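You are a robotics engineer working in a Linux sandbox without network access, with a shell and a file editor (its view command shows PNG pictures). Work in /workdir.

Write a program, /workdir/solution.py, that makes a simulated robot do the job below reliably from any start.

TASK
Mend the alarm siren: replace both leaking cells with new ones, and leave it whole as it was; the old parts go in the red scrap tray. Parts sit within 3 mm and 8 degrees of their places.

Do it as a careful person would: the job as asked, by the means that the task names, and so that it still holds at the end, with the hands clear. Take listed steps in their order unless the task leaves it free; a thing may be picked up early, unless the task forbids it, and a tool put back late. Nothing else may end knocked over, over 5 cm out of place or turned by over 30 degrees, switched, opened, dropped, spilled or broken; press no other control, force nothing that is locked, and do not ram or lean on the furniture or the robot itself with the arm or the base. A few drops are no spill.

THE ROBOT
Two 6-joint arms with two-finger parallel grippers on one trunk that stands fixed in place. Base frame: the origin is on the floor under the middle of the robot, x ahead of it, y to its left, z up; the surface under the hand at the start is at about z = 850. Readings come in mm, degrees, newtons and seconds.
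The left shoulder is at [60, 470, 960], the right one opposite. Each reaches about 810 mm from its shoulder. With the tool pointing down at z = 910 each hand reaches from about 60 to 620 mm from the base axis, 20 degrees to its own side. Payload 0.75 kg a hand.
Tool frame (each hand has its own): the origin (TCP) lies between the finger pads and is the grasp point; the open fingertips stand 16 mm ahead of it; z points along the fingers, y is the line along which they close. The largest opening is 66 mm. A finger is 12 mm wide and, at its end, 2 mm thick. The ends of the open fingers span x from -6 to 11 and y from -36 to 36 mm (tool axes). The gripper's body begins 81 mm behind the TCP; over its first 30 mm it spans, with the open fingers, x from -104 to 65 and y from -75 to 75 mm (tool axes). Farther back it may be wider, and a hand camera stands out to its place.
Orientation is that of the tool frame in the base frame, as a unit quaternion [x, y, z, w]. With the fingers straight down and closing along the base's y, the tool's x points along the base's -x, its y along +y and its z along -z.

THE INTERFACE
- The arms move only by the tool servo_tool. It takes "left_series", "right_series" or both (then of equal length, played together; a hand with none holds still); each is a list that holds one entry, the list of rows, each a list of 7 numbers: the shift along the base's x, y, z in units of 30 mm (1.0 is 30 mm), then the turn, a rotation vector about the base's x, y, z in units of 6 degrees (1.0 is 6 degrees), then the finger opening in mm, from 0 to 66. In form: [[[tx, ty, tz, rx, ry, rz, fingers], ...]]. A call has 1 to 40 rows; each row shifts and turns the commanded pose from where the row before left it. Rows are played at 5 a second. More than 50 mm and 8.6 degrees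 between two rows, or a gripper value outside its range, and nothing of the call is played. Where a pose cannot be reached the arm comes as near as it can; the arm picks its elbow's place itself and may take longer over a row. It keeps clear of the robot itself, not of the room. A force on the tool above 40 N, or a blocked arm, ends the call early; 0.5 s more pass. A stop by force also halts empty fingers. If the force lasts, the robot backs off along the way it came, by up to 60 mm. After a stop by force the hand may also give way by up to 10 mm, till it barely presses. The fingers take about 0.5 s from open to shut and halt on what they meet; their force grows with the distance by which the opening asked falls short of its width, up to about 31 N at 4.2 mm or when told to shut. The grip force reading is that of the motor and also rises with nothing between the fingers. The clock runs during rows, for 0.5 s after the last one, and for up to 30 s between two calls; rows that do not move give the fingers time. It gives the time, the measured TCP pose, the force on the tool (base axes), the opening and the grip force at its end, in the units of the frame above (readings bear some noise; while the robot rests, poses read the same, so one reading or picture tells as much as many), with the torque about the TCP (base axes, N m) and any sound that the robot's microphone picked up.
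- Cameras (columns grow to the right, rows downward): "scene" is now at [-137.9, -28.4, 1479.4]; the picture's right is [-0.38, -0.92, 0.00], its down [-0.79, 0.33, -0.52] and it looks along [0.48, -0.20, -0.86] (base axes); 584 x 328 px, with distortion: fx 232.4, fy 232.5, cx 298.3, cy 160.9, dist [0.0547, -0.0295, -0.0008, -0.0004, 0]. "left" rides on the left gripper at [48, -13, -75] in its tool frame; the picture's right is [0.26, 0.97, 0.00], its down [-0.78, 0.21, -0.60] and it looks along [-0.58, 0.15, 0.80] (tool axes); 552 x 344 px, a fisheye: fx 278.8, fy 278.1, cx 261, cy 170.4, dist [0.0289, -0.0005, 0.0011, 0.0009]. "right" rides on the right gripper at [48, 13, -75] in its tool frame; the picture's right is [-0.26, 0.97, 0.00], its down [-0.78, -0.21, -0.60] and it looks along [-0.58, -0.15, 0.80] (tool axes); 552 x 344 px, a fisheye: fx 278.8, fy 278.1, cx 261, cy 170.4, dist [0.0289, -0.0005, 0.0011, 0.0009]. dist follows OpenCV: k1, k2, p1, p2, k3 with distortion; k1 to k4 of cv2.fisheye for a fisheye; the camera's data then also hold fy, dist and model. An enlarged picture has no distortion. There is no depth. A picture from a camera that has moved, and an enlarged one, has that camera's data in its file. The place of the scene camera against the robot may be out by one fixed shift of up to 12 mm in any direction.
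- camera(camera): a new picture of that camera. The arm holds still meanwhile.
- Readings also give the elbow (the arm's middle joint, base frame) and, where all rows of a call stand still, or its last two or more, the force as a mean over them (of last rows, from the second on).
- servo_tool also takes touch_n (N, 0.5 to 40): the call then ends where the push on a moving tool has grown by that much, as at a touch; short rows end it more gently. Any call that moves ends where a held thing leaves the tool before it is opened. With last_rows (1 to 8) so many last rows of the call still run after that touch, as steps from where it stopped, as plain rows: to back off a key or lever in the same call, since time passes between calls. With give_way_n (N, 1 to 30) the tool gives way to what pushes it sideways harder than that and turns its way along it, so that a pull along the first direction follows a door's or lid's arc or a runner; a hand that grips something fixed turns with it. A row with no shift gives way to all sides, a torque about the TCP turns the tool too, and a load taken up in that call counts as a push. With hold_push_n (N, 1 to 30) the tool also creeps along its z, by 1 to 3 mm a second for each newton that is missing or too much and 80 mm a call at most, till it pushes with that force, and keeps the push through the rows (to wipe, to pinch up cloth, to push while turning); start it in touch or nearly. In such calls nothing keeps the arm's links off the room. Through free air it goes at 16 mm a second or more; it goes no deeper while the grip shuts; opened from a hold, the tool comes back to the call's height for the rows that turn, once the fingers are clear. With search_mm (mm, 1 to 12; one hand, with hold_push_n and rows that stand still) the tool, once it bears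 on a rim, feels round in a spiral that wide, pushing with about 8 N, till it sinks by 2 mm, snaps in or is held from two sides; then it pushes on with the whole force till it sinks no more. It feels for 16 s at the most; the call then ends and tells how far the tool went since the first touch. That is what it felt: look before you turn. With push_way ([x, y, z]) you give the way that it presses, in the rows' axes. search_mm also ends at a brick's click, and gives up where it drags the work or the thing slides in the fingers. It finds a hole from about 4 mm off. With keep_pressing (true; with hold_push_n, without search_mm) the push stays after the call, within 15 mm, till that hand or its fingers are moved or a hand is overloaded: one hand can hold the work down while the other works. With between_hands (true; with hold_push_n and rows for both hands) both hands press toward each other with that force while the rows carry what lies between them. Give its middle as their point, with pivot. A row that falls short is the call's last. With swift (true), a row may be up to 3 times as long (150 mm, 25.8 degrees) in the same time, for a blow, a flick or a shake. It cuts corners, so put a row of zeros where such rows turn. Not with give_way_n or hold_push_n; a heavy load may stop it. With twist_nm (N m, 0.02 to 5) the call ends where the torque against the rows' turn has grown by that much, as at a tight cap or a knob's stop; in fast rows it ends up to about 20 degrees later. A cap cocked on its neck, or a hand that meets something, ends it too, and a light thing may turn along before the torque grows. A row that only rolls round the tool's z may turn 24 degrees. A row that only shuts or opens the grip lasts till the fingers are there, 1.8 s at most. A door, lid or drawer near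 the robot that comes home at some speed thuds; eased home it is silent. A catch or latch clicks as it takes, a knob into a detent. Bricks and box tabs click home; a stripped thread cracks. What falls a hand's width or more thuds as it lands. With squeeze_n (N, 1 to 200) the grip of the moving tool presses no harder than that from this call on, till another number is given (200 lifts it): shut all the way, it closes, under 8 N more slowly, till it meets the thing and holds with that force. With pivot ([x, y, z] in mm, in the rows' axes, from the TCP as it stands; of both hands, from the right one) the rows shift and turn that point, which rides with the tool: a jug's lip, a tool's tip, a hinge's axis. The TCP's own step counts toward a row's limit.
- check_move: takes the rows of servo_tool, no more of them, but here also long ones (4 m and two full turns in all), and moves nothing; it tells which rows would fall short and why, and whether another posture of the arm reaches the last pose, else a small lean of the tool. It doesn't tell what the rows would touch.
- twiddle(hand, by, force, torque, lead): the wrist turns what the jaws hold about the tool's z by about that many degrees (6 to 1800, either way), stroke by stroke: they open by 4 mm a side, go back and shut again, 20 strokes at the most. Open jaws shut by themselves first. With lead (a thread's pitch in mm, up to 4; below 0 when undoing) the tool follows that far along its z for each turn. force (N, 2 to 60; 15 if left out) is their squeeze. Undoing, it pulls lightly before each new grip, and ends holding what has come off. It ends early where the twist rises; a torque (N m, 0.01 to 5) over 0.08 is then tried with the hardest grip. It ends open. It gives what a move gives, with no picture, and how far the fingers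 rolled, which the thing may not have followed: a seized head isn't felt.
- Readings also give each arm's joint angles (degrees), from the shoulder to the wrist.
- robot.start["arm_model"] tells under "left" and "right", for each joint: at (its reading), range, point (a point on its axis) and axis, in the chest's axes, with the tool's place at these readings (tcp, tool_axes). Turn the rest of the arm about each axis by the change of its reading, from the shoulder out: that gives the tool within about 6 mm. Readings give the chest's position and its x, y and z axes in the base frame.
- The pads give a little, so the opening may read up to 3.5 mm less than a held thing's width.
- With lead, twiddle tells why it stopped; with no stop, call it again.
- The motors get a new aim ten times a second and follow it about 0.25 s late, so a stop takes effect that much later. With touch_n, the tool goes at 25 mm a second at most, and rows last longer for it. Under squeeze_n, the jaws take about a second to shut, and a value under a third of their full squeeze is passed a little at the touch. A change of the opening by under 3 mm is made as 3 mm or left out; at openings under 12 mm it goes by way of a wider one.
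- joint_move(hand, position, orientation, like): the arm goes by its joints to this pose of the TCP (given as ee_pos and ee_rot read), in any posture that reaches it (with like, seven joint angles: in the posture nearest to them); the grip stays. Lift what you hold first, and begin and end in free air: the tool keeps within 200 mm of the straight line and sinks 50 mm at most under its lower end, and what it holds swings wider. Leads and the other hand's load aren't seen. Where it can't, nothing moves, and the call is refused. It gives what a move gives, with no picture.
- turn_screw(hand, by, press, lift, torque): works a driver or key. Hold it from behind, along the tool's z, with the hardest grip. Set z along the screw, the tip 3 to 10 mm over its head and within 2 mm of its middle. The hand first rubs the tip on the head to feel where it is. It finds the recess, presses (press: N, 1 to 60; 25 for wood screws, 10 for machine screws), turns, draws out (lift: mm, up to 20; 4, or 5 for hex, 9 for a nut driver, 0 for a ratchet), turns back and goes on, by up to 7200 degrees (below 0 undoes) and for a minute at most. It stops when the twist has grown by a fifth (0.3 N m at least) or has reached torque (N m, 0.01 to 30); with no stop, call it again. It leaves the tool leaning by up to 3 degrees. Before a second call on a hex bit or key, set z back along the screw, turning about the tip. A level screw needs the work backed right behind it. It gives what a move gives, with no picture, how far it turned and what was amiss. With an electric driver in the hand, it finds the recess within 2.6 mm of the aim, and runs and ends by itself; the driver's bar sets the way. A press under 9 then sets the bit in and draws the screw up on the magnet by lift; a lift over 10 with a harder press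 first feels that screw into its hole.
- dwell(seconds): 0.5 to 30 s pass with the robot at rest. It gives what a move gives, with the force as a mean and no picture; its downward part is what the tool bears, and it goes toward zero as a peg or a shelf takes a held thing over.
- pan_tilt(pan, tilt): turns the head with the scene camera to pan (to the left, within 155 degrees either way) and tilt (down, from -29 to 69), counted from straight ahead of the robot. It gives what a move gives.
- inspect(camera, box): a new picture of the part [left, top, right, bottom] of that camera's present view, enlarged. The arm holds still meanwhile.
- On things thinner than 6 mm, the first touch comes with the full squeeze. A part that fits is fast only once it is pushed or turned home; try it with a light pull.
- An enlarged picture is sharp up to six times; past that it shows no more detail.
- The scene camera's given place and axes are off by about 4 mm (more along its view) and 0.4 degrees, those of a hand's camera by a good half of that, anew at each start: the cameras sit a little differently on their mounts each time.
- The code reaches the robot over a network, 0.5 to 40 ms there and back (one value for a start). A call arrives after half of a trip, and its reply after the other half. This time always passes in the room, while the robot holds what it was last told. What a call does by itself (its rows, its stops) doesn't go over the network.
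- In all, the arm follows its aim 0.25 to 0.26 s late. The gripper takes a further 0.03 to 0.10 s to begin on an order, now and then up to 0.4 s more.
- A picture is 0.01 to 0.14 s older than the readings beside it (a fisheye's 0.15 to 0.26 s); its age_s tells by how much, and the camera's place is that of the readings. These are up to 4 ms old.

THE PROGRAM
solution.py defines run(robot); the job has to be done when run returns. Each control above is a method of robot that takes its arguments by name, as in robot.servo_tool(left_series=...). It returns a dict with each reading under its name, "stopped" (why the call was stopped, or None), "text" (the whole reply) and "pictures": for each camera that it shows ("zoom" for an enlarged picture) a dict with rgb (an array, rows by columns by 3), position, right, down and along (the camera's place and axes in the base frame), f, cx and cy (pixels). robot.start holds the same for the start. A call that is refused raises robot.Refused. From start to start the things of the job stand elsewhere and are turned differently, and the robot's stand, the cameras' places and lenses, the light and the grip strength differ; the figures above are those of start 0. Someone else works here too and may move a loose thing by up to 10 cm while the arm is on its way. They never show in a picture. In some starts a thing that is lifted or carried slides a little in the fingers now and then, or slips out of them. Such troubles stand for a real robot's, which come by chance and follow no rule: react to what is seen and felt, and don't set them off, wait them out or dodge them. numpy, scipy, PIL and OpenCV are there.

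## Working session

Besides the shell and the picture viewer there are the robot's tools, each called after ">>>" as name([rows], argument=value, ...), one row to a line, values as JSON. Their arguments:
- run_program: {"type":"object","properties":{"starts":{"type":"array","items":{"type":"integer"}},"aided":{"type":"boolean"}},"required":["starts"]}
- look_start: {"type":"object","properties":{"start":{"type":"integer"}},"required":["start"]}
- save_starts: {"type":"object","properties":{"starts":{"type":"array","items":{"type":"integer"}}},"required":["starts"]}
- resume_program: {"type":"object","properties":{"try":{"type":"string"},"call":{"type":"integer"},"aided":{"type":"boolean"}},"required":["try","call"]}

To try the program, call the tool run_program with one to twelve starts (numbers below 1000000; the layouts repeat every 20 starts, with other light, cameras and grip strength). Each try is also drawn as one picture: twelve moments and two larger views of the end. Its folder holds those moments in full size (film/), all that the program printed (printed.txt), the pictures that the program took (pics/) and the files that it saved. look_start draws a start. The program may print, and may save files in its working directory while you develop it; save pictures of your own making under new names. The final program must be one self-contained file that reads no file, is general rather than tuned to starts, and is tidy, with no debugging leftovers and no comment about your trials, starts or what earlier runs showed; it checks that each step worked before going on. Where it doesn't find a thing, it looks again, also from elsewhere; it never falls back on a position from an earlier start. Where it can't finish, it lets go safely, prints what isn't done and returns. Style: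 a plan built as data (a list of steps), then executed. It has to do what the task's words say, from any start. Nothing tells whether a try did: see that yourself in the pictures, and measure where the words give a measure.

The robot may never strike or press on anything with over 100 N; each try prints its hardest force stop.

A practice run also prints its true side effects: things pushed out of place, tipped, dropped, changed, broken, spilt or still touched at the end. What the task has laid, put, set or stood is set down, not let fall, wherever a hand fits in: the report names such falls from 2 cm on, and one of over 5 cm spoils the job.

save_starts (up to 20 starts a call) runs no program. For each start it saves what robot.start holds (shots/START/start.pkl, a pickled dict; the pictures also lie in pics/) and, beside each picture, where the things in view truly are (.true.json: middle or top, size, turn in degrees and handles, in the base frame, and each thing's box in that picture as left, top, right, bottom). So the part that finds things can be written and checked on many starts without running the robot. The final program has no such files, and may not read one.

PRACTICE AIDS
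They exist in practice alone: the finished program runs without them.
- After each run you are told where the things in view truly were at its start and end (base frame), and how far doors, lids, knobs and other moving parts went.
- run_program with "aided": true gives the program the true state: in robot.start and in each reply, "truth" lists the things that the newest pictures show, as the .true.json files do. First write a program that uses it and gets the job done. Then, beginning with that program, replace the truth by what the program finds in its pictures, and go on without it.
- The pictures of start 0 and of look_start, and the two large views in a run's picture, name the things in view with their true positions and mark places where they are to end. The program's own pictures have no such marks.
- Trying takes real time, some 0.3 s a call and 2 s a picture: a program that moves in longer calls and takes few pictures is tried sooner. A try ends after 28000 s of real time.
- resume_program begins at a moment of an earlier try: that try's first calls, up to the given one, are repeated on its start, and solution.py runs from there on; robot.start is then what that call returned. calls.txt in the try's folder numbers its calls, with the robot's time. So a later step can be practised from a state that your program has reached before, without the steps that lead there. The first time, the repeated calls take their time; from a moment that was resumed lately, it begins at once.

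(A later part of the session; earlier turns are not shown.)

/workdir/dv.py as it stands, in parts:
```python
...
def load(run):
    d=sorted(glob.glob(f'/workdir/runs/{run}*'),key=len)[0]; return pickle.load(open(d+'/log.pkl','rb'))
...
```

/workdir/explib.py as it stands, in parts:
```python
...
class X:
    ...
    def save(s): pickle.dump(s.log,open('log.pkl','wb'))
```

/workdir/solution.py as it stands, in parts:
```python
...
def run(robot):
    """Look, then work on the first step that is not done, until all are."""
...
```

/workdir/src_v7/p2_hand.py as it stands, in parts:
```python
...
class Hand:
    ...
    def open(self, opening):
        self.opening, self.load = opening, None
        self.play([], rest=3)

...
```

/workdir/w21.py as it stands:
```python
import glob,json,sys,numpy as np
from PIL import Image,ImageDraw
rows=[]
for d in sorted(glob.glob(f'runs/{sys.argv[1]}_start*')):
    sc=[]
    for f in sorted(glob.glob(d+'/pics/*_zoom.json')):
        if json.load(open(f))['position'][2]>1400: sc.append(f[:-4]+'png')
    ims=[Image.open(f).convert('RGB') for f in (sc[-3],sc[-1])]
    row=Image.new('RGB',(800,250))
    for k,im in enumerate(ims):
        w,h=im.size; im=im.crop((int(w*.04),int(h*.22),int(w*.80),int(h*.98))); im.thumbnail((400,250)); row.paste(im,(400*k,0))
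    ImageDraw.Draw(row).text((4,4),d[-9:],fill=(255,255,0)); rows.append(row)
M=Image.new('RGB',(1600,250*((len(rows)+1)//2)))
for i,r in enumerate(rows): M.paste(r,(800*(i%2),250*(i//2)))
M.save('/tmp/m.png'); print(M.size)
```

View /tmp/m.png

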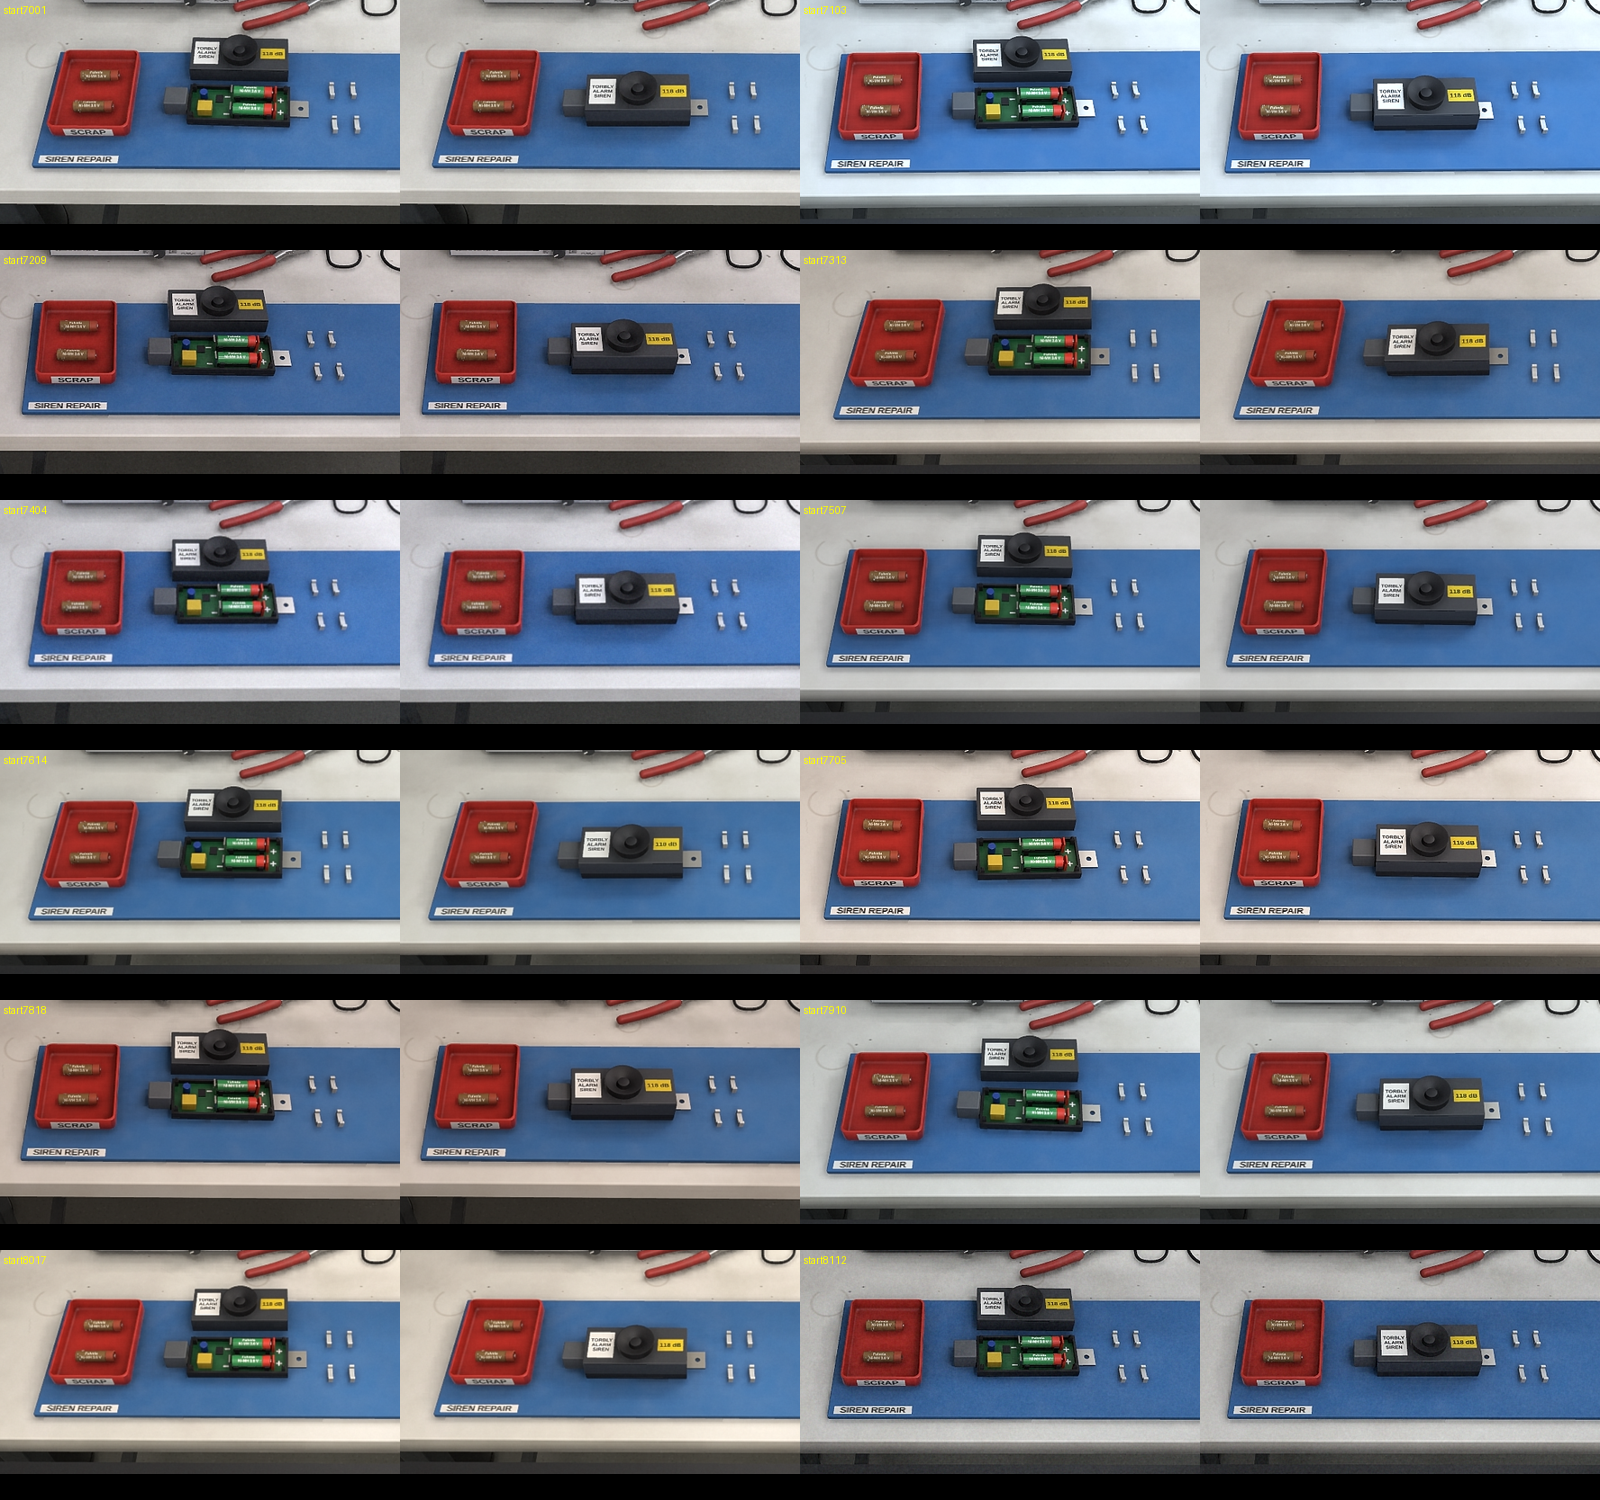

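>>> run_program(starts=[9000,9122,9246,9368,9471,9595,9619,9736,9849,9953,10081,10194])

```text
start 9000: the program ran to its end; ended at 384 s after 304 calls; force stops 0; side effects: none; picture: runs/031_start9000/film.png
truly, at the start (base frame, mm): new green cell middle [292.0, -165.0, 870.0], turned -90.0 degrees; new green cell middle [348.0, -165.0, 870.0], turned -90.0 degrees; siren cover middle [317.0, -30.0, 887.0], turned -90.0 degrees; red scrap tray top [337.0, 155.0, 862.0], turned -90.0 degrees; red scrap tray middle [337.0, 155.0, 869.0], turned -90.0 degrees; alarm siren base middle [317.0, -27.0, 870.0], turned -90.0 degrees; narrow blue kit board middle [325.0, -40.0, 858.0], turned -90.0 degrees; pliers middle [513.0, -109.0, 858.0], turned -70.0 degrees; preheater dial middle [511.0, 44.0, 874.0], turned to 0.0 degrees (shut 0.0, open 240.0); preheater power key middle [520.0, 0.0, 876.0], slid to -0.0 (shut 0.0, open 2.0); iron cord middle [576.0, -304.0, 856.0]; board preheater middle [600.0, 90.0, 875.0], turned -90.0 degrees; siren leaflet middle [359.0, -551.0, 983.0], turned -92.0 degrees; soldering iron middle [701.0, -215.0, 891.0], turned -90.0 degrees; flux brush middle [598.0, -402.0, 854.0], turned 2.0 degrees; glass dish middle [670.0, -105.0, 857.0], turned -90.0 degrees
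truly, at the end (base frame, mm): new green cell middle [302.0, -47.0, 876.0], turned -91.0 degrees; new green cell middle [330.0, -48.0, 876.0], turned -91.0 degrees; siren cover middle [317.0, -30.0, 887.0], turned -91.0 degrees; leaking cell middle [364.0, 155.0, 869.0], turned -89.0 degrees; leaking cell middle [314.0, 155.0, 869.0], turned -89.0 degrees; red scrap tray top [338.0, 155.0, 862.0], turned -90.0 degrees; red scrap tray middle [338.0, 155.0, 869.0], turned -90.0 degrees; narrow blue kit board middle [325.0, -40.0, 858.0], turned -90.0 degrees; alarm siren base middle [317.0, -27.0, 870.0], turned -91.0 degrees; pliers middle [513.0, -109.0, 858.0], turned -70.0 degrees; preheater power key middle [520.0, 0.0, 876.0], slid to -0.0 (shut 0.0, open 2.0); preheater dial middle [511.0, 44.0, 874.0], turned to 0.0 degrees (shut 0.0, open 240.0); iron cord middle [576.0, -304.0, 856.0]; board preheater middle [600.0, 90.0, 875.0], turned -90.0 degrees; preheater plug middle [690.0, 297.0, 901.0], turned -90.0 degrees; preheater cord middle [667.0, 231.0, 872.0]
truly, parts that move: preheater dial turns from 0 (shut) to 240 (open) degrees: 0 at the start, 0 to 0 on the way, 0 at the end; preheater power key slides from 0 (shut) to 2 (open) mm: -0 at the start, -0 to -0 on the way, -0 at the end
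Step: calibrate the hand cameras
Step: take the cover off
Step: scrap the first leaking cell
Step: scrap the first leaking cell
Step: scrap the second leaking cell
Step: scrap the second leaking cell
Step: fit the rear new cell
Step: fit the front new cell
Step: put the cover on
The siren is mended and the leaking cells are in the tray.

start 9122: the program ran to its end; ended at 416 s after 329 calls; force stops 0; side effects: none; picture: runs/031_start9122/film.png
truly, at the start (base frame, mm): new green cell middle [292.0, -165.0, 870.0], turned -90.0 degrees; new green cell middle [348.0, -165.0, 870.0], turned -90.0 degrees; siren cover middle [317.0, -30.0, 887.0], turned -90.0 degrees; red scrap tray top [337.0, 155.0, 862.0], turned -90.0 degrees; narrow blue kit board middle [325.0, -40.0, 858.0], turned -90.0 degrees; red scrap tray middle [337.0, 155.0, 869.0], turned -90.0 degrees; alarm siren base middle [317.0, -27.0, 870.0], turned -90.0 degrees; pliers middle [513.0, -108.0, 858.0], turned -70.0 degrees; preheater power key middle [520.0, 0.0, 876.0], slid to -0.0 (shut 0.0, open 2.0); preheater dial middle [511.0, 44.0, 874.0], turned to 0.0 degrees (shut 0.0, open 240.0); iron cord middle [576.0, -304.0, 856.0]; board preheater middle [600.0, 90.0, 875.0], turned -90.0 degrees; soldering iron middle [701.0, -215.0, 891.0], turned -90.0 degrees; glass dish middle [670.0, -105.0, 857.0], turned -90.0 degrees; flux brush middle [598.0, -402.0, 854.0], turned 2.0 degrees; lacquer brush middle [598.0, -422.0, 854.0], turned 2.0 degrees
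truly, at the end (base frame, mm): new green cell middle [305.0, -48.0, 875.0], turned -90.0 degrees; new green cell middle [333.0, -48.0, 875.0], turned -90.0 degrees; siren cover middle [319.0, -30.0, 887.0], turned -90.0 degrees; leaking cell middle [363.0, 153.0, 869.0], turned -89.0 degrees; leaking cell middle [314.0, 154.0, 869.0], turned -90.0 degrees; red scrap tray top [337.0, 154.0, 862.0], turned -90.0 degrees; red scrap tray middle [337.0, 154.0, 869.0], turned -90.0 degrees; narrow blue kit board middle [325.0, -40.0, 858.0], turned -90.0 degrees; alarm siren base middle [319.0, -27.0, 870.0], turned -90.0 degrees; pliers middle [513.0, -108.0, 858.0], turned -70.0 degrees; preheater power key middle [520.0, 0.0, 876.0], slid to -0.0 (shut 0.0, open 2.0); preheater dial middle [511.0, 44.0, 874.0], turned to 0.0 degrees (shut 0.0, open 240.0); iron cord middle [576.0, -304.0, 856.0]; board preheater middle [600.0, 90.0, 875.0], turned -90.0 degrees; preheater plug middle [690.0, 297.0, 901.0], turned -90.0 degrees; preheater cord middle [667.0, 231.0, 872.0]
truly, parts that move: preheater power key slides from 0 (shut) to 2 (open) mm: -0 at the start, -0 to -0 on the way, -0 at the end; preheater dial turns from 0 (shut) to 240 (open) degrees: 0 at the start, 0 to 0 on the way, 0 at the end
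Step: calibrate the hand cameras
Step: take the cover off
Step: scrap the first leaking cell
Step: scrap the first leaking cell
Step: scrap the second leaking cell
Step: scrap the second leaking cell
Step: fit the rear new cell
Step: fit the front new cell
Step: put the cover on
The siren is mended and the leaking cells are in the tray.

start 9246: the program ran to its end; ended at 396 s after 308 calls; force stops 0; side effects: none; picture: runs/031_start9246/film.png
truly, at the start (base frame, mm): new green cell middle [292.0, -165.0, 870.0], turned -90.0 degrees; new green cell middle [348.0, -165.0, 870.0], turned -90.0 degrees; siren cover middle [317.0, -30.0, 887.0], turned -90.0 degrees; red scrap tray top [337.0, 155.0, 862.0], turned -90.0 degrees; alarm siren base middle [317.0, -27.0, 870.0], turned -90.0 degrees; red scrap tray middle [337.0, 155.0, 869.0], turned -90.0 degrees; narrow blue kit board middle [325.0, -40.0, 858.0], turned -90.0 degrees; preheater dial middle [511.0, 44.0, 874.0], turned to 0.0 degrees (shut 0.0, open 240.0); preheater power key middle [520.0, 0.0, 876.0], slid to -0.0 (shut 0.0, open 2.0); pliers middle [513.0, -108.0, 858.0], turned -70.0 degrees; board preheater middle [600.0, 90.0, 875.0], turned -90.0 degrees; siren leaflet middle [350.0, -532.0, 983.0], turned -93.0 degrees; iron cord middle [576.0, -304.0, 856.0]
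truly, at the end (base frame, mm): new green cell middle [304.0, -47.0, 875.0], turned -90.0 degrees; new green cell middle [332.0, -48.0, 875.0], turned -90.0 degrees; siren cover middle [318.0, -30.0, 887.0], turned -90.0 degrees; leaking cell middle [365.0, 153.0, 869.0], turned -89.0 degrees; leaking cell middle [314.0, 154.0, 869.0], turned -89.0 degrees; red scrap tray top [337.0, 155.0, 862.0], turned -90.0 degrees; red scrap tray middle [337.0, 155.0, 869.0], turned -90.0 degrees; narrow blue kit board middle [325.0, -40.0, 858.0], turned -90.0 degrees; alarm siren base middle [318.0, -27.0, 870.0], turned -90.0 degrees; pliers middle [513.0, -108.0, 858.0], turned -70.0 degrees; preheater power key middle [520.0, 0.0, 876.0], slid to -0.0 (shut 0.0, open 2.0); preheater dial middle [511.0, 44.0, 874.0], turned to 0.0 degrees (shut 0.0, open 240.0); iron cord middle [576.0, -304.0, 856.0]; board preheater middle [600.0, 90.0, 875.0], turned -90.0 degrees; preheater plug middle [690.0, 297.0, 901.0], turned -90.0 degrees; preheater cord middle [667.0, 231.0, 872.0]
truly, parts that move: preheater dial turns from 0 (shut) to 240 (open) degrees: 0 at the start, 0 to 0 on the way, 0 at the end; preheater power key slides from 0 (shut) to 2 (open) mm: -0 at the start, -0 to -0 on the way, -0 at the end
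Step: calibrate the hand cameras
Step: take the cover off
Step: scrap the first leaking cell
Step: scrap the first leaking cell
Step: scrap the second leaking cell
Step: scrap the second leaking cell
Step: fit the rear new cell
Step: fit the front new cell
Step: put the cover on
The siren is mended and the leaking cells are in the tray.

start 9368: the program ran to its end; ended at 358 s after 278 calls; force stops 0; side effects: none; picture: runs/031_start9368/film.png
truly, at the start (base frame, mm): new green cell middle [292.0, -215.0, 870.0], turned -90.0 degrees; new green cell middle [348.0, -215.0, 870.0], turned -90.0 degrees; siren cover middle [317.0, -80.0, 887.0], turned -90.0 degrees; red scrap tray top [337.0, 105.0, 862.0], turned -90.0 degrees; red scrap tray middle [337.0, 105.0, 869.0], turned -90.0 degrees; alarm siren base middle [317.0, -77.0, 870.0], turned -90.0 degrees; narrow blue kit board middle [325.0, -90.0, 858.0], turned -90.0 degrees; preheater dial middle [511.0, -6.0, 874.0], turned to 0.0 degrees (shut 0.0, open 240.0); preheater power key middle [520.0, -50.0, 876.0], slid to -0.0 (shut 0.0, open 2.0); pliers middle [513.0, -158.0, 858.0], turned -70.0 degrees; iron cord middle [576.0, -354.0, 856.0]; board preheater middle [600.0, 40.0, 875.0], turned -90.0 degrees; flux brush middle [598.0, -452.0, 854.0], turned 2.0 degrees; soldering iron middle [701.0, -265.0, 891.0], turned -90.0 degrees; siren leaflet middle [345.0, -652.0, 983.0], turned -81.0 degrees; lacquer brush middle [598.0, -472.0, 854.0], turned 2.0 degrees
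truly, at the end (base frame, mm): new green cell middle [303.0, -97.0, 875.0], turned -90.0 degrees; new green cell middle [331.0, -98.0, 875.0], turned -90.0 degrees; siren cover middle [318.0, -80.0, 887.0], turned -90.0 degrees; leaking cell middle [364.0, 106.0, 869.0], turned -90.0 degrees; leaking cell middle [311.0, 107.0, 869.0], turned -90.0 degrees; red scrap tray top [338.0, 105.0, 862.0], turned -90.0 degrees; red scrap tray middle [338.0, 105.0, 869.0], turned -90.0 degrees; narrow blue kit board middle [325.0, -90.0, 858.0], turned -90.0 degrees; alarm siren base middle [318.0, -77.0, 870.0], turned -90.0 degrees; pliers middle [513.0, -158.0, 858.0], turned -70.0 degrees; preheater power key middle [520.0, -50.0, 876.0], slid to -0.0 (shut 0.0, open 2.0); preheater dial middle [511.0, -6.0, 874.0], turned to 0.0 degrees (shut 0.0, open 240.0); iron cord middle [576.0, -354.0, 856.0]; board preheater middle [600.0, 40.0, 875.0], turned -90.0 degrees; preheater plug middle [690.0, 247.0, 901.0], turned -90.0 degrees; preheater cord middle [667.0, 181.0, 872.0]
truly, parts that move: preheater dial turns from 0 (shut) to 240 (open) degrees: 0 at the start, 0 to 0 on the way, 0 at the end; preheater power key slides from 0 (shut) to 2 (open) mm: -0 at the start, -0 to -0 on the way, -0 at the end
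Step: calibrate the hand cameras
Step: take the cover off
Step: scrap the first leaking cell
Step: scrap the second leaking cell
Step: fit the rear new cell
Step: fit the front new cell
Step: put the cover on
The siren is mended and the leaking cells are in the tray.

start 9471: the program ran to its end; ended at 426 s after 332 calls; force stops 0; side effects: none; picture: runs/031_start9471/film.png
truly, at the start (base frame, mm): new green cell middle [292.0, -165.0, 870.0], turned -90.0 degrees; new green cell middle [348.0, -165.0, 870.0], turned -90.0 degrees; siren cover middle [317.0, -30.0, 887.0], turned -90.0 degrees; red scrap tray top [337.0, 155.0, 862.0], turned -90.0 degrees; red scrap tray middle [337.0, 155.0, 869.0], turned -90.0 degrees; alarm siren base middle [317.0, -27.0, 870.0], turned -90.0 degrees; narrow blue kit board middle [325.0, -40.0, 858.0], turned -90.0 degrees; pliers middle [513.0, -108.0, 858.0], turned -70.0 degrees; iron cord middle [576.0, -304.0, 856.0]; preheater dial middle [511.0, 44.0, 874.0], turned to 0.0 degrees (shut 0.0, open 240.0); preheater power key middle [520.0, 0.0, 876.0], slid to -0.0 (shut 0.0, open 2.0); flux brush middle [598.0, -402.0, 854.0], turned 2.0 degrees; siren leaflet middle [365.0, -587.0, 983.0], turned -93.0 degrees; lacquer brush middle [598.0, -422.0, 854.0], turned 2.0 degrees; soldering iron middle [701.0, -215.0, 891.0], turned -90.0 degrees; board preheater middle [600.0, 90.0, 875.0], turned -90.0 degrees
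truly, at the end (base frame, mm): new green cell middle [303.0, -48.0, 875.0], turned -90.0 degrees; new green cell middle [331.0, -47.0, 876.0], turned -90.0 degrees; siren cover middle [317.0, -29.0, 887.0], turned -90.0 degrees; leaking cell middle [364.0, 154.0, 869.0], turned -90.0 degrees; leaking cell middle [313.0, 154.0, 869.0], turned -90.0 degrees; red scrap tray top [337.0, 155.0, 862.0], turned -90.0 degrees; red scrap tray middle [337.0, 155.0, 869.0], turned -90.0 degrees; narrow blue kit board middle [325.0, -40.0, 858.0], turned -90.0 degrees; alarm siren base middle [317.0, -26.0, 870.0], turned -90.0 degrees; pliers middle [513.0, -108.0, 858.0], turned -70.0 degrees; preheater power key middle [520.0, 0.0, 876.0], slid to -0.0 (shut 0.0, open 2.0); preheater dial middle [511.0, 44.0, 874.0], turned to 0.0 degrees (shut 0.0, open 240.0); iron cord middle [576.0, -304.0, 856.0]; board preheater middle [600.0, 90.0, 875.0], turned -90.0 degrees; preheater plug middle [690.0, 297.0, 901.0], turned -90.0 degrees; preheater cord middle [667.0, 231.0, 872.0]
truly, parts that move: preheater dial turns from 0 (shut) to 240 (open) degrees: 0 at the start, 0 to 0 on the way, 0 at the end; preheater power key slides from 0 (shut) to 2 (open) mm: -0 at the start, -0 to -0 on the way, -0 at the end
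Step: calibrate the hand cameras
Step: take the cover off
Step: scrap the first leaking cell
Step: scrap the first leaking cell
Step: scrap the second leaking cell
Step: scrap the second leaking cell
Step: fit the rear new cell
Step: fit the front new cell
Step: put the cover on
The siren is mended and the leaking cells are in the tray.

start 9595: the program ran to its end; ended at 462 s after 358 calls; force stops 0; side effects: none; picture: runs/031_start9595/film.png
truly, at the start (base frame, mm): new green cell middle [292.0, -165.0, 870.0], turned -90.0 degrees; new green cell middle [348.0, -165.0, 870.0], turned -90.0 degrees; siren cover middle [317.0, -30.0, 887.0], turned -90.0 degrees; red scrap tray top [337.0, 155.0, 862.0], turned -90.0 degrees; alarm siren base middle [317.0, -27.0, 870.0], turned -90.0 degrees; narrow blue kit board middle [325.0, -40.0, 858.0], turned -90.0 degrees; red scrap tray middle [337.0, 155.0, 869.0], turned -90.0 degrees; iron cord middle [576.0, -304.0, 856.0]; pliers middle [513.0, -109.0, 858.0], turned -70.0 degrees; preheater dial middle [511.0, 44.0, 874.0], turned to 0.0 degrees (shut 0.0, open 240.0); preheater power key middle [520.0, 0.0, 876.0], slid to -0.0 (shut 0.0, open 2.0); flux brush middle [598.0, -402.0, 854.0], turned 2.0 degrees; lacquer brush middle [598.0, -422.0, 854.0], turned 2.0 degrees; soldering iron middle [701.0, -215.0, 891.0], turned -90.0 degrees; siren leaflet middle [355.0, -610.0, 983.0], turned -94.0 degrees; board preheater middle [600.0, 90.0, 875.0], turned -90.0 degrees
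truly, at the end (base frame, mm): new green cell middle [304.0, -49.0, 875.0], turned -90.0 degrees; new green cell middle [332.0, -49.0, 875.0], turned -90.0 degrees; siren cover middle [318.0, -31.0, 887.0], turned -90.0 degrees; leaking cell middle [362.0, 154.0, 869.0], turned -90.0 degrees; leaking cell middle [313.0, 154.0, 869.0], turned -89.0 degrees; red scrap tray top [337.0, 155.0, 862.0], turned -90.0 degrees; red scrap tray middle [337.0, 155.0, 869.0], turned -90.0 degrees; narrow blue kit board middle [325.0, -40.0, 858.0], turned -90.0 degrees; alarm siren base middle [318.0, -28.0, 870.0], turned -90.0 degrees; pliers middle [513.0, -109.0, 858.0], turned -70.0 degrees; preheater power key middle [520.0, 0.0, 876.0], slid to -0.0 (shut 0.0, open 2.0); preheater dial middle [511.0, 44.0, 874.0], turned to 0.0 degrees (shut 0.0, open 240.0); iron cord middle [576.0, -304.0, 856.0]; board preheater middle [600.0, 90.0, 875.0], turned -90.0 degrees; preheater plug middle [690.0, 297.0, 901.0], turned -90.0 degrees; preheater cord middle [667.0, 231.0, 872.0]
truly, parts that move: preheater dial turns from 0 (shut) to 240 (open) degrees: 0 at the start, 0 to 0 on the way, 0 at the end; preheater power key slides from 0 (shut) to 2 (open) mm: -0 at the start, -0 to -0 on the way, -0 at the end
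Step: calibrate the hand cameras
Step: take the cover off
Trouble: the right arm was stopped: stopped in row 4 (right hand): the held thing left the tool; the commanded pose is now the measured one
Step: take the cover off
Step: scrap the first leaking cell
Step: scrap the first leaking cell
Trouble: the leaking cell is not where it was
Step: scrap the first leaking cell
Step: scrap the second leaking cell
Step: scrap the second leaking cell
Step: fit the rear new cell
Step: fit the front new cell
Step: put the cover on
The siren is mended and the leaking cells are in the tray.

start 9619: the program ran to its end; ended at 406 s after 316 calls; force stops 0; side effects: none; picture: runs/031_start9619/film.png
truly, at the start (base frame, mm): new green cell middle [292.0, -165.0, 870.0], turned -90.0 degrees; new green cell middle [348.0, -165.0, 870.0], turned -90.0 degrees; siren cover middle [317.0, -30.0, 887.0], turned -90.0 degrees; red scrap tray top [337.0, 155.0, 862.0], turned -90.0 degrees; alarm siren base middle [317.0, -27.0, 870.0], turned -90.0 degrees; red scrap tray middle [337.0, 155.0, 869.0], turned -90.0 degrees; narrow blue kit board middle [325.0, -40.0, 858.0], turned -90.0 degrees; preheater dial middle [511.0, 44.0, 874.0], turned to 0.0 degrees (shut 0.0, open 240.0); preheater power key middle [520.0, 0.0, 876.0], slid to -0.0 (shut 0.0, open 2.0); pliers middle [513.0, -108.0, 858.0], turned -70.0 degrees; board preheater middle [600.0, 90.0, 875.0], turned -90.0 degrees; siren leaflet middle [355.0, -539.0, 983.0], turned -96.0 degrees; iron cord middle [576.0, -304.0, 856.0]
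truly, at the end (base frame, mm): new green cell middle [303.0, -48.0, 875.0], turned -91.0 degrees; new green cell middle [331.0, -47.0, 876.0], turned -91.0 degrees; siren cover middle [318.0, -30.0, 887.0], turned -91.0 degrees; leaking cell middle [363.0, 153.0, 869.0], turned -90.0 degrees; leaking cell middle [313.0, 156.0, 869.0], turned -90.0 degrees; red scrap tray top [337.0, 155.0, 862.0], turned -90.0 degrees; red scrap tray middle [337.0, 155.0, 869.0], turned -90.0 degrees; narrow blue kit board middle [325.0, -40.0, 858.0], turned -90.0 degrees; alarm siren base middle [318.0, -27.0, 870.0], turned -91.0 degrees; pliers middle [513.0, -108.0, 858.0], turned -70.0 degrees; preheater power key middle [520.0, 0.0, 876.0], slid to -0.0 (shut 0.0, open 2.0); preheater dial middle [511.0, 44.0, 874.0], turned to 0.0 degrees (shut 0.0, open 240.0); iron cord middle [576.0, -304.0, 856.0]; board preheater middle [600.0, 90.0, 875.0], turned -90.0 degrees; preheater plug middle [690.0, 297.0, 901.0], turned -90.0 degrees; preheater cord middle [667.0, 231.0, 872.0]
truly, parts that move: preheater dial turns from 0 (shut) to 240 (open) degrees: 0 at the start, 0 to 0 on the way, 0 at the end; preheater power key slides from 0 (shut) to 2 (open) mm: -0 at the start, -0 to -0 on the way, -0 at the end
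Step: calibrate the hand cameras
Step: take the cover off
Step: scrap the first leaking cell
Step: scrap the first leaking cell
Step: scrap the second leaking cell
Step: scrap the second leaking cell
Step: fit the rear new cell
Step: fit the front new cell
Step: put the cover on
The siren is mended and the leaking cells are in the tray.

start 9736: the program ran to its end; ended at 445 s after 345 calls; force stops 0; side effects: none; picture: runs/031_start9736/film.png
truly, at the start (base frame, mm): new green cell middle [292.0, -165.0, 870.0], turned -90.0 degrees; new green cell middle [348.0, -165.0, 870.0], turned -90.0 degrees; siren cover middle [317.0, -30.0, 887.0], turned -90.0 degrees; red scrap tray top [337.0, 155.0, 862.0], turned -90.0 degrees; red scrap tray middle [337.0, 155.0, 869.0], turned -90.0 degrees; alarm siren base middle [317.0, -27.0, 870.0], turned -90.0 degrees; narrow blue kit board middle [325.0, -40.0, 858.0], turned -90.0 degrees; preheater dial middle [511.0, 44.0, 874.0], turned to 0.0 degrees (shut 0.0, open 240.0); preheater power key middle [520.0, 0.0, 876.0], slid to -0.0 (shut 0.0, open 2.0); pliers middle [513.0, -108.0, 858.0], turned -70.0 degrees; board preheater middle [600.0, 90.0, 875.0], turned -90.0 degrees; iron cord middle [576.0, -304.0, 856.0]; soldering iron middle [701.0, -215.0, 891.0], turned -90.0 degrees; flux brush middle [598.0, -402.0, 854.0], turned 2.0 degrees; lacquer brush middle [598.0, -422.0, 854.0], turned 2.0 degrees
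truly, at the end (base frame, mm): new green cell middle [304.0, -46.0, 876.0], turned -90.0 degrees; new green cell middle [332.0, -46.0, 876.0], turned -90.0 degrees; siren cover middle [318.0, -29.0, 887.0], turned -90.0 degrees; leaking cell middle [361.0, 153.0, 869.0], turned -91.0 degrees; leaking cell middle [311.0, 154.0, 869.0], turned -91.0 degrees; red scrap tray top [337.0, 155.0, 862.0], turned -90.0 degrees; red scrap tray middle [337.0, 155.0, 869.0], turned -90.0 degrees; narrow blue kit board middle [325.0, -40.0, 858.0], turned -90.0 degrees; alarm siren base middle [318.0, -26.0, 870.0], turned -90.0 degrees; pliers middle [513.0, -108.0, 858.0], turned -70.0 degrees; preheater power key middle [520.0, 0.0, 876.0], slid to -0.0 (shut 0.0, open 2.0); preheater dial middle [511.0, 44.0, 874.0], turned to 0.0 degrees (shut 0.0, open 240.0); iron cord middle [576.0, -304.0, 856.0]; board preheater middle [600.0, 90.0, 875.0], turned -90.0 degrees; preheater plug middle [690.0, 297.0, 901.0], turned -90.0 degrees; preheater cord middle [667.0, 231.0, 872.0]
truly, parts that move: preheater dial turns from 0 (shut) to 240 (open) degrees: 0 at the start, 0 to 0 on the way, 0 at the end; preheater power key slides from 0 (shut) to 2 (open) mm: -0 at the start, -0 to -0 on the way, -0 at the end
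Step: calibrate the hand cameras
Step: take the cover off
Step: scrap the first leaking cell
Step: scrap the first leaking cell
Trouble: the leaking cell is not where it was
Step: scrap the first leaking cell
Step: scrap the second leaking cell
Step: scrap the second leaking cell
Step: fit the rear new cell
Step: fit the front new cell
Step: put the cover on
The siren is mended and the leaking cells are in the tray.

start 9849: the program ran to its end; ended at 368 s after 291 calls; force stops 0; side effects: none; picture: runs/031_start9849/film.png
truly, at the start (base frame, mm): new green cell middle [392.0, -265.0, 870.0], turned -90.0 degrees; new green cell middle [448.0, -265.0, 870.0], turned -90.0 degrees; siren cover middle [417.0, -130.0, 887.0], turned -90.0 degrees; red scrap tray top [437.0, 55.0, 862.0], turned -90.0 degrees; red scrap tray middle [437.0, 55.0, 869.0], turned -90.0 degrees; alarm siren base middle [417.0, -127.0, 870.0], turned -90.0 degrees; narrow blue kit board middle [425.0, -140.0, 858.0], turned -90.0 degrees; pliers middle [613.0, -209.0, 858.0], turned -70.0 degrees; preheater dial middle [611.0, -56.0, 874.0], turned to 0.0 degrees (shut 0.0, open 240.0); preheater power key middle [620.0, -100.0, 876.0], slid to -0.0 (shut 0.0, open 2.0); siren leaflet middle [447.0, -710.0, 983.0], turned -91.0 degrees; iron cord middle [675.0, -404.0, 856.0]
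truly, at the end (base frame, mm): new green cell middle [405.0, -148.0, 875.0], turned -90.0 degrees; new green cell middle [433.0, -149.0, 876.0], turned -90.0 degrees; siren cover middle [419.0, -131.0, 887.0], turned -90.0 degrees; leaking cell middle [413.0, 59.0, 869.0], turned -90.0 degrees; leaking cell middle [463.0, 54.0, 869.0], turned -90.0 degrees; red scrap tray top [438.0, 55.0, 862.0], turned -90.0 degrees; red scrap tray middle [438.0, 55.0, 869.0], turned -90.0 degrees; narrow blue kit board middle [425.0, -140.0, 858.0], turned -90.0 degrees; alarm siren base middle [419.0, -128.0, 870.0], turned -90.0 degrees; pliers middle [613.0, -209.0, 858.0], turned -70.0 degrees; preheater power key middle [620.0, -100.0, 876.0], slid to -0.0 (shut 0.0, open 2.0); preheater dial middle [611.0, -56.0, 874.0], turned to 0.0 degrees (shut 0.0, open 240.0); iron cord middle [675.0, -404.0, 856.0]; board preheater middle [700.0, -10.0, 875.0], turned -90.0 degrees; preheater plug middle [790.0, 197.0, 901.0], turned -90.0 degrees; preheater cord middle [767.0, 131.0, 872.0]
truly, parts that move: preheater dial turns from 0 (shut) to 240 (open) degrees: 0 at the start, 0 to 0 on the way, 0 at the end; preheater power key slides from 0 (shut) to 2 (open) mm: -0 at the start, -0 to -0 on the way, -0 at the end
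Step: calibrate the hand cameras
Step: take the cover off
Step: scrap the first leaking cell
Step: scrap the first leaking cell
Step: scrap the second leaking cell
Step: fit the rear new cell
Step: fit the front new cell
Step: put the cover on
The siren is mended and the leaking cells are in the tray.

start 9953: the program ran to its end; ended at 408 s after 328 calls; force stops 0; side effects: none; picture: runs/031_start9953/film.png
truly, at the start (base frame, mm): new green cell middle [292.0, -65.0, 870.0], turned -90.0 degrees; new green cell middle [348.0, -65.0, 870.0], turned -90.0 degrees; siren cover middle [317.0, 70.0, 887.0], turned -90.0 degrees; red scrap tray top [337.0, 255.0, 862.0], turned -90.0 degrees; red scrap tray middle [337.0, 255.0, 869.0], turned -90.0 degrees; alarm siren base middle [317.0, 73.0, 870.0], turned -90.0 degrees; preheater dial middle [511.0, 144.0, 874.0], turned to 0.0 degrees (shut 0.0, open 240.0); narrow blue kit board middle [325.0, 60.0, 858.0], turned -90.0 degrees; board preheater middle [600.0, 190.0, 875.0], turned -90.0 degrees; pliers middle [513.0, -9.0, 858.0], turned -70.0 degrees; iron cord middle [576.0, -204.0, 856.0]; preheater cord middle [667.0, 331.0, 872.0]; preheater plug middle [690.0, 397.0, 901.0], turned -90.0 degrees; siren leaflet middle [340.0, -475.0, 983.0], turned -92.0 degrees; flux brush middle [598.0, -302.0, 854.0], turned 2.0 degrees; glass dish middle [670.0, -5.0, 857.0], turned -90.0 degrees
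truly, at the end (base frame, mm): new green cell middle [302.0, 52.0, 875.0], turned -90.0 degrees; new green cell middle [330.0, 52.0, 876.0], turned -90.0 degrees; siren cover middle [316.0, 70.0, 887.0], turned -90.0 degrees; leaking cell middle [363.0, 254.0, 869.0], turned -90.0 degrees; leaking cell middle [314.0, 255.0, 869.0], turned -90.0 degrees; red scrap tray top [337.0, 255.0, 862.0], turned -90.0 degrees; red scrap tray middle [337.0, 255.0, 869.0], turned -90.0 degrees; narrow blue kit board middle [325.0, 60.0, 858.0], turned -90.0 degrees; alarm siren base middle [316.0, 73.0, 870.0], turned -90.0 degrees; pliers middle [513.0, -9.0, 858.0], turned -70.0 degrees; preheater dial middle [511.0, 144.0, 874.0], turned to 0.0 degrees (shut 0.0, open 240.0); preheater power key middle [520.0, 100.0, 876.0], slid to -0.0 (shut 0.0, open 2.0); board preheater middle [600.0, 190.0, 875.0], turned -90.0 degrees; iron cord middle [576.0, -204.0, 856.0]; preheater plug middle [690.0, 397.0, 901.0], turned -90.0 degrees; preheater cord middle [667.0, 331.0, 872.0]
truly, parts that move: preheater dial turns from 0 (shut) to 240 (open) degrees: 0 at the start, 0 to 0 on the way, 0 at the end; preheater power key slides from 0 (shut) to 2 (open) mm: -0 at the start, -0 to -0 on the way, -0 at the end
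Step: calibrate the hand cameras
Step: take the cover off
Step: scrap the first leaking cell
Step: scrap the first leaking cell
Step: scrap the second leaking cell
Step: scrap the second leaking cell
Step: fit the rear new cell
Step: fit the front new cell
Step: put the cover on
The siren is mended and the leaking cells are in the tray.

start 10081: the program ran to its end; ended at 429 s after 338 calls; force stops 0; side effects: none; picture: runs/031_start10081/film.png
truly, at the start (base frame, mm): new green cell middle [342.0, -115.0, 870.0], turned -90.0 degrees; new green cell middle [398.0, -115.0, 870.0], turned -90.0 degrees; siren cover middle [367.0, 20.0, 887.0], turned -90.0 degrees; red scrap tray top [387.0, 205.0, 862.0], turned -90.0 degrees; narrow blue kit board middle [375.0, 10.0, 858.0], turned -90.0 degrees; alarm siren base middle [367.0, 23.0, 870.0], turned -90.0 degrees; red scrap tray middle [387.0, 205.0, 869.0], turned -90.0 degrees; pliers middle [563.0, -58.0, 858.0], turned -70.0 degrees; preheater power key middle [570.0, 50.0, 876.0], slid to -0.0 (shut 0.0, open 2.0); preheater dial middle [561.0, 94.0, 874.0], turned to 0.0 degrees (shut 0.0, open 240.0); iron cord middle [626.0, -254.0, 856.0]
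truly, at the end (base frame, mm): new green cell middle [354.0, 2.0, 876.0], turned -90.0 degrees; siren cover middle [368.0, 21.0, 887.0], turned -90.0 degrees; leaking cell middle [413.0, 204.0, 869.0], turned -90.0 degrees; leaking cell middle [365.0, 205.0, 869.0], turned -89.0 degrees; red scrap tray top [387.0, 205.0, 862.0], turned -90.0 degrees; red scrap tray middle [387.0, 205.0, 869.0], turned -90.0 degrees; narrow blue kit board middle [375.0, 10.0, 858.0], turned -90.0 degrees; alarm siren base middle [368.0, 24.0, 870.0], turned -90.0 degrees; pliers middle [563.0, -58.0, 858.0], turned -70.0 degrees; preheater power key middle [570.0, 50.0, 876.0], slid to -0.0 (shut 0.0, open 2.0); preheater dial middle [561.0, 94.0, 874.0], turned to 0.0 degrees (shut 0.0, open 240.0); iron cord middle [626.0, -254.0, 856.0]; board preheater middle [650.0, 140.0, 875.0], turned -90.0 degrees; preheater plug middle [740.0, 347.0, 901.0], turned -90.0 degrees; preheater cord middle [717.0, 281.0, 872.0]; soldering iron middle [751.0, -165.0, 891.0], turned -90.0 degrees
truly, parts that move: preheater power key slides from 0 (shut) to 2 (open) mm: -0 at the start, -0 to -0 on the way, -0 at the end; preheater dial turns from 0 (shut) to 240 (open) degrees: 0 at the start, 0 to 0 on the way, 0 at the end
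Step: calibrate the hand cameras
Step: take the cover off
Step: scrap the first leaking cell
Step: scrap the first leaking cell
Step: scrap the second leaking cell
Step: scrap the second leaking cell
Step: fit the rear new cell
Step: fit the front new cell
Step: put the cover on
The siren is mended and the leaking cells are in the tray.

start 10194: the program ran to its end; ended at 492 s after 380 calls; force stops 0; side effects: none; picture: runs/031_start10194/film.png
truly, at the start (base frame, mm): new green cell middle [292.0, -65.0, 870.0], turned -90.0 degrees; new green cell middle [348.0, -65.0, 870.0], turned -90.0 degrees; siren cover middle [317.0, 70.0, 887.0], turned -90.0 degrees; red scrap tray top [337.0, 255.0, 862.0], turned -90.0 degrees; red scrap tray middle [337.0, 255.0, 869.0], turned -90.0 degrees; narrow blue kit board middle [325.0, 60.0, 858.0], turned -90.0 degrees; alarm siren base middle [317.0, 73.0, 870.0], turned -90.0 degrees; preheater dial middle [511.0, 144.0, 874.0], turned to 0.0 degrees (shut 0.0, open 240.0); pliers middle [513.0, -9.0, 858.0], turned -70.0 degrees; board preheater middle [600.0, 190.0, 875.0], turned -90.0 degrees; iron cord middle [576.0, -204.0, 856.0]; preheater cord middle [667.0, 331.0, 872.0]; preheater plug middle [690.0, 397.0, 901.0], turned -90.0 degrees; soldering iron middle [701.0, -115.0, 891.0], turned -90.0 degrees; flux brush middle [598.0, -302.0, 854.0], turned 2.0 degrees; siren leaflet middle [335.0, -501.0, 983.0], turned -86.0 degrees
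truly, at the end (base frame, mm): new green cell middle [299.0, 52.0, 876.0], turned -90.0 degrees; new green cell middle [327.0, 51.0, 875.0], turned -90.0 degrees; siren cover middle [313.0, 70.0, 887.0], turned -91.0 degrees; leaking cell middle [362.0, 254.0, 869.0], turned -89.0 degrees; leaking cell middle [316.0, 254.0, 869.0], turned -90.0 degrees; red scrap tray top [337.0, 255.0, 862.0], turned -90.0 degrees; red scrap tray middle [337.0, 255.0, 869.0], turned -90.0 degrees; alarm siren base middle [313.0, 73.0, 870.0], turned -90.0 degrees; narrow blue kit board middle [325.0, 60.0, 858.0], turned -90.0 degrees; preheater dial middle [511.0, 144.0, 874.0], turned to 0.0 degrees (shut 0.0, open 240.0); pliers middle [513.0, -9.0, 858.0], turned -70.0 degrees; preheater power key middle [520.0, 100.0, 876.0], slid to -0.0 (shut 0.0, open 2.0); board preheater middle [600.0, 190.0, 875.0], turned -90.0 degrees; iron cord middle [576.0, -204.0, 856.0]; preheater cord middle [667.0, 331.0, 872.0]; preheater plug middle [690.0, 397.0, 901.0], turned -90.0 degrees
truly, parts that move: preheater dial turns from 0 (shut) to 240 (open) degrees: 0 at the start, 0 to 0 on the way, 0 at the end; preheater power key slides from 0 (shut) to 2 (open) mm: -0 at the start, -0 to -0 on the way, -0 at the end
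Step: calibrate the hand cameras
Step: take the cover off
Step: scrap the first leaking cell
Step: scrap the first leaking cell
Trouble: the leaking cell is not where it was
Step: scrap the first leaking cell
Step: scrap the first leaking cell
Trouble: the left arm was stopped: stopped in row 3 (left hand): the held thing left the tool; the commanded pose is now the measured one
Step: scrap the first leaking cell
Step: scrap the second leaking cell
Step: scrap the second leaking cell
Step: fit the rear new cell
Step: fit the front new cell
Step: put the cover on
The siren is mended and the leaking cells are in the tray.
```

```bash
cd /workdir && cat > w22.py <<'E'
import glob,json,sys
from PIL import Image,ImageDraw
d='runs/'+sys.argv[1]; a,b=int(sys.argv[2]),int(sys.argv[3])
sc=[f[:-4]+'png' for f in sorted(glob.glob(d+'/pics/*_zoom.json')) if json.load(open(f))['position'][2]>1400][a:b]
M=Image.new('RGB',(1600,230*((len(sc)+3)//4)))
for k,f in enumerate(sc):
    im=Image.open(f).convert('RGB'); w,h=im.size; im=im.crop((int(w*.04),int(h*.22),int(w*.80),int(h*.98))); im.thumbnail((400,230))
    ImageDraw.Draw(im).text((4,4),f[-13:-9],fill=(255,0,0)); M.paste(im,(400*(k%4),230*(k//4)))
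M.save('/tmp/m2.png')
E
python w22.py 030_start7209 2 6
```

```text
(no output)
```

View /tmp/m2.png

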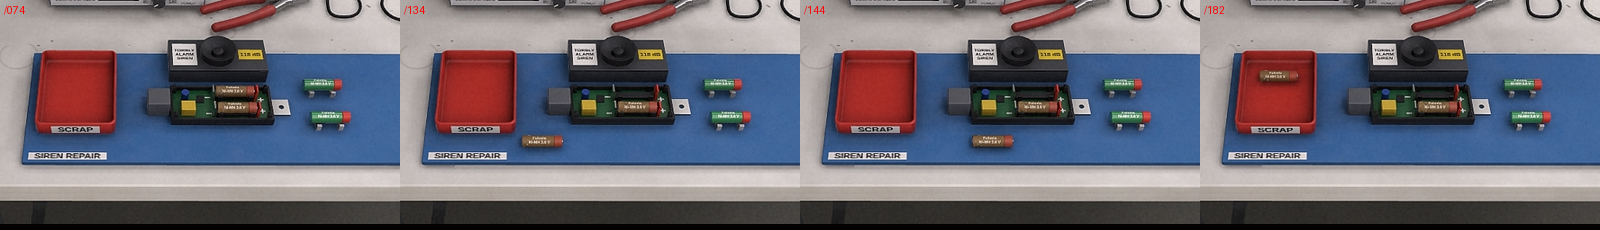

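```bash
cd /workdir && python w21.py 031 && python - <<'E'
import subprocess
from PIL import Image
parts=[]
for r,a,b in (('031_start9595',1,9),('031_start9736',2,6),('031_start10194',2,10)):
    subprocess.run(['python','w22.py',r,str(a),str(b)]); parts.append(Image.open('/tmp/m2.png').copy())
M=Image.new('RGB',(1600,sum(p.size[1] for p in parts))); y=0
for p in parts: M.paste(p,(0,y)); y+=p.size[1]
M.save('/tmp/m2.png')
E
cmp solution.py final_030.py && cmp solution.py runs/031_start9000/solution.py && echo same; grep -n "open(\|pickle\|truth\|dbg" solution.py
```

```text
(1600, 1500)
same
654:    def open(self, opening):
659:        self.open(0)
676:            self.open(opening)
1223:        hand.open(min(hand.gap + 10, 66))
```

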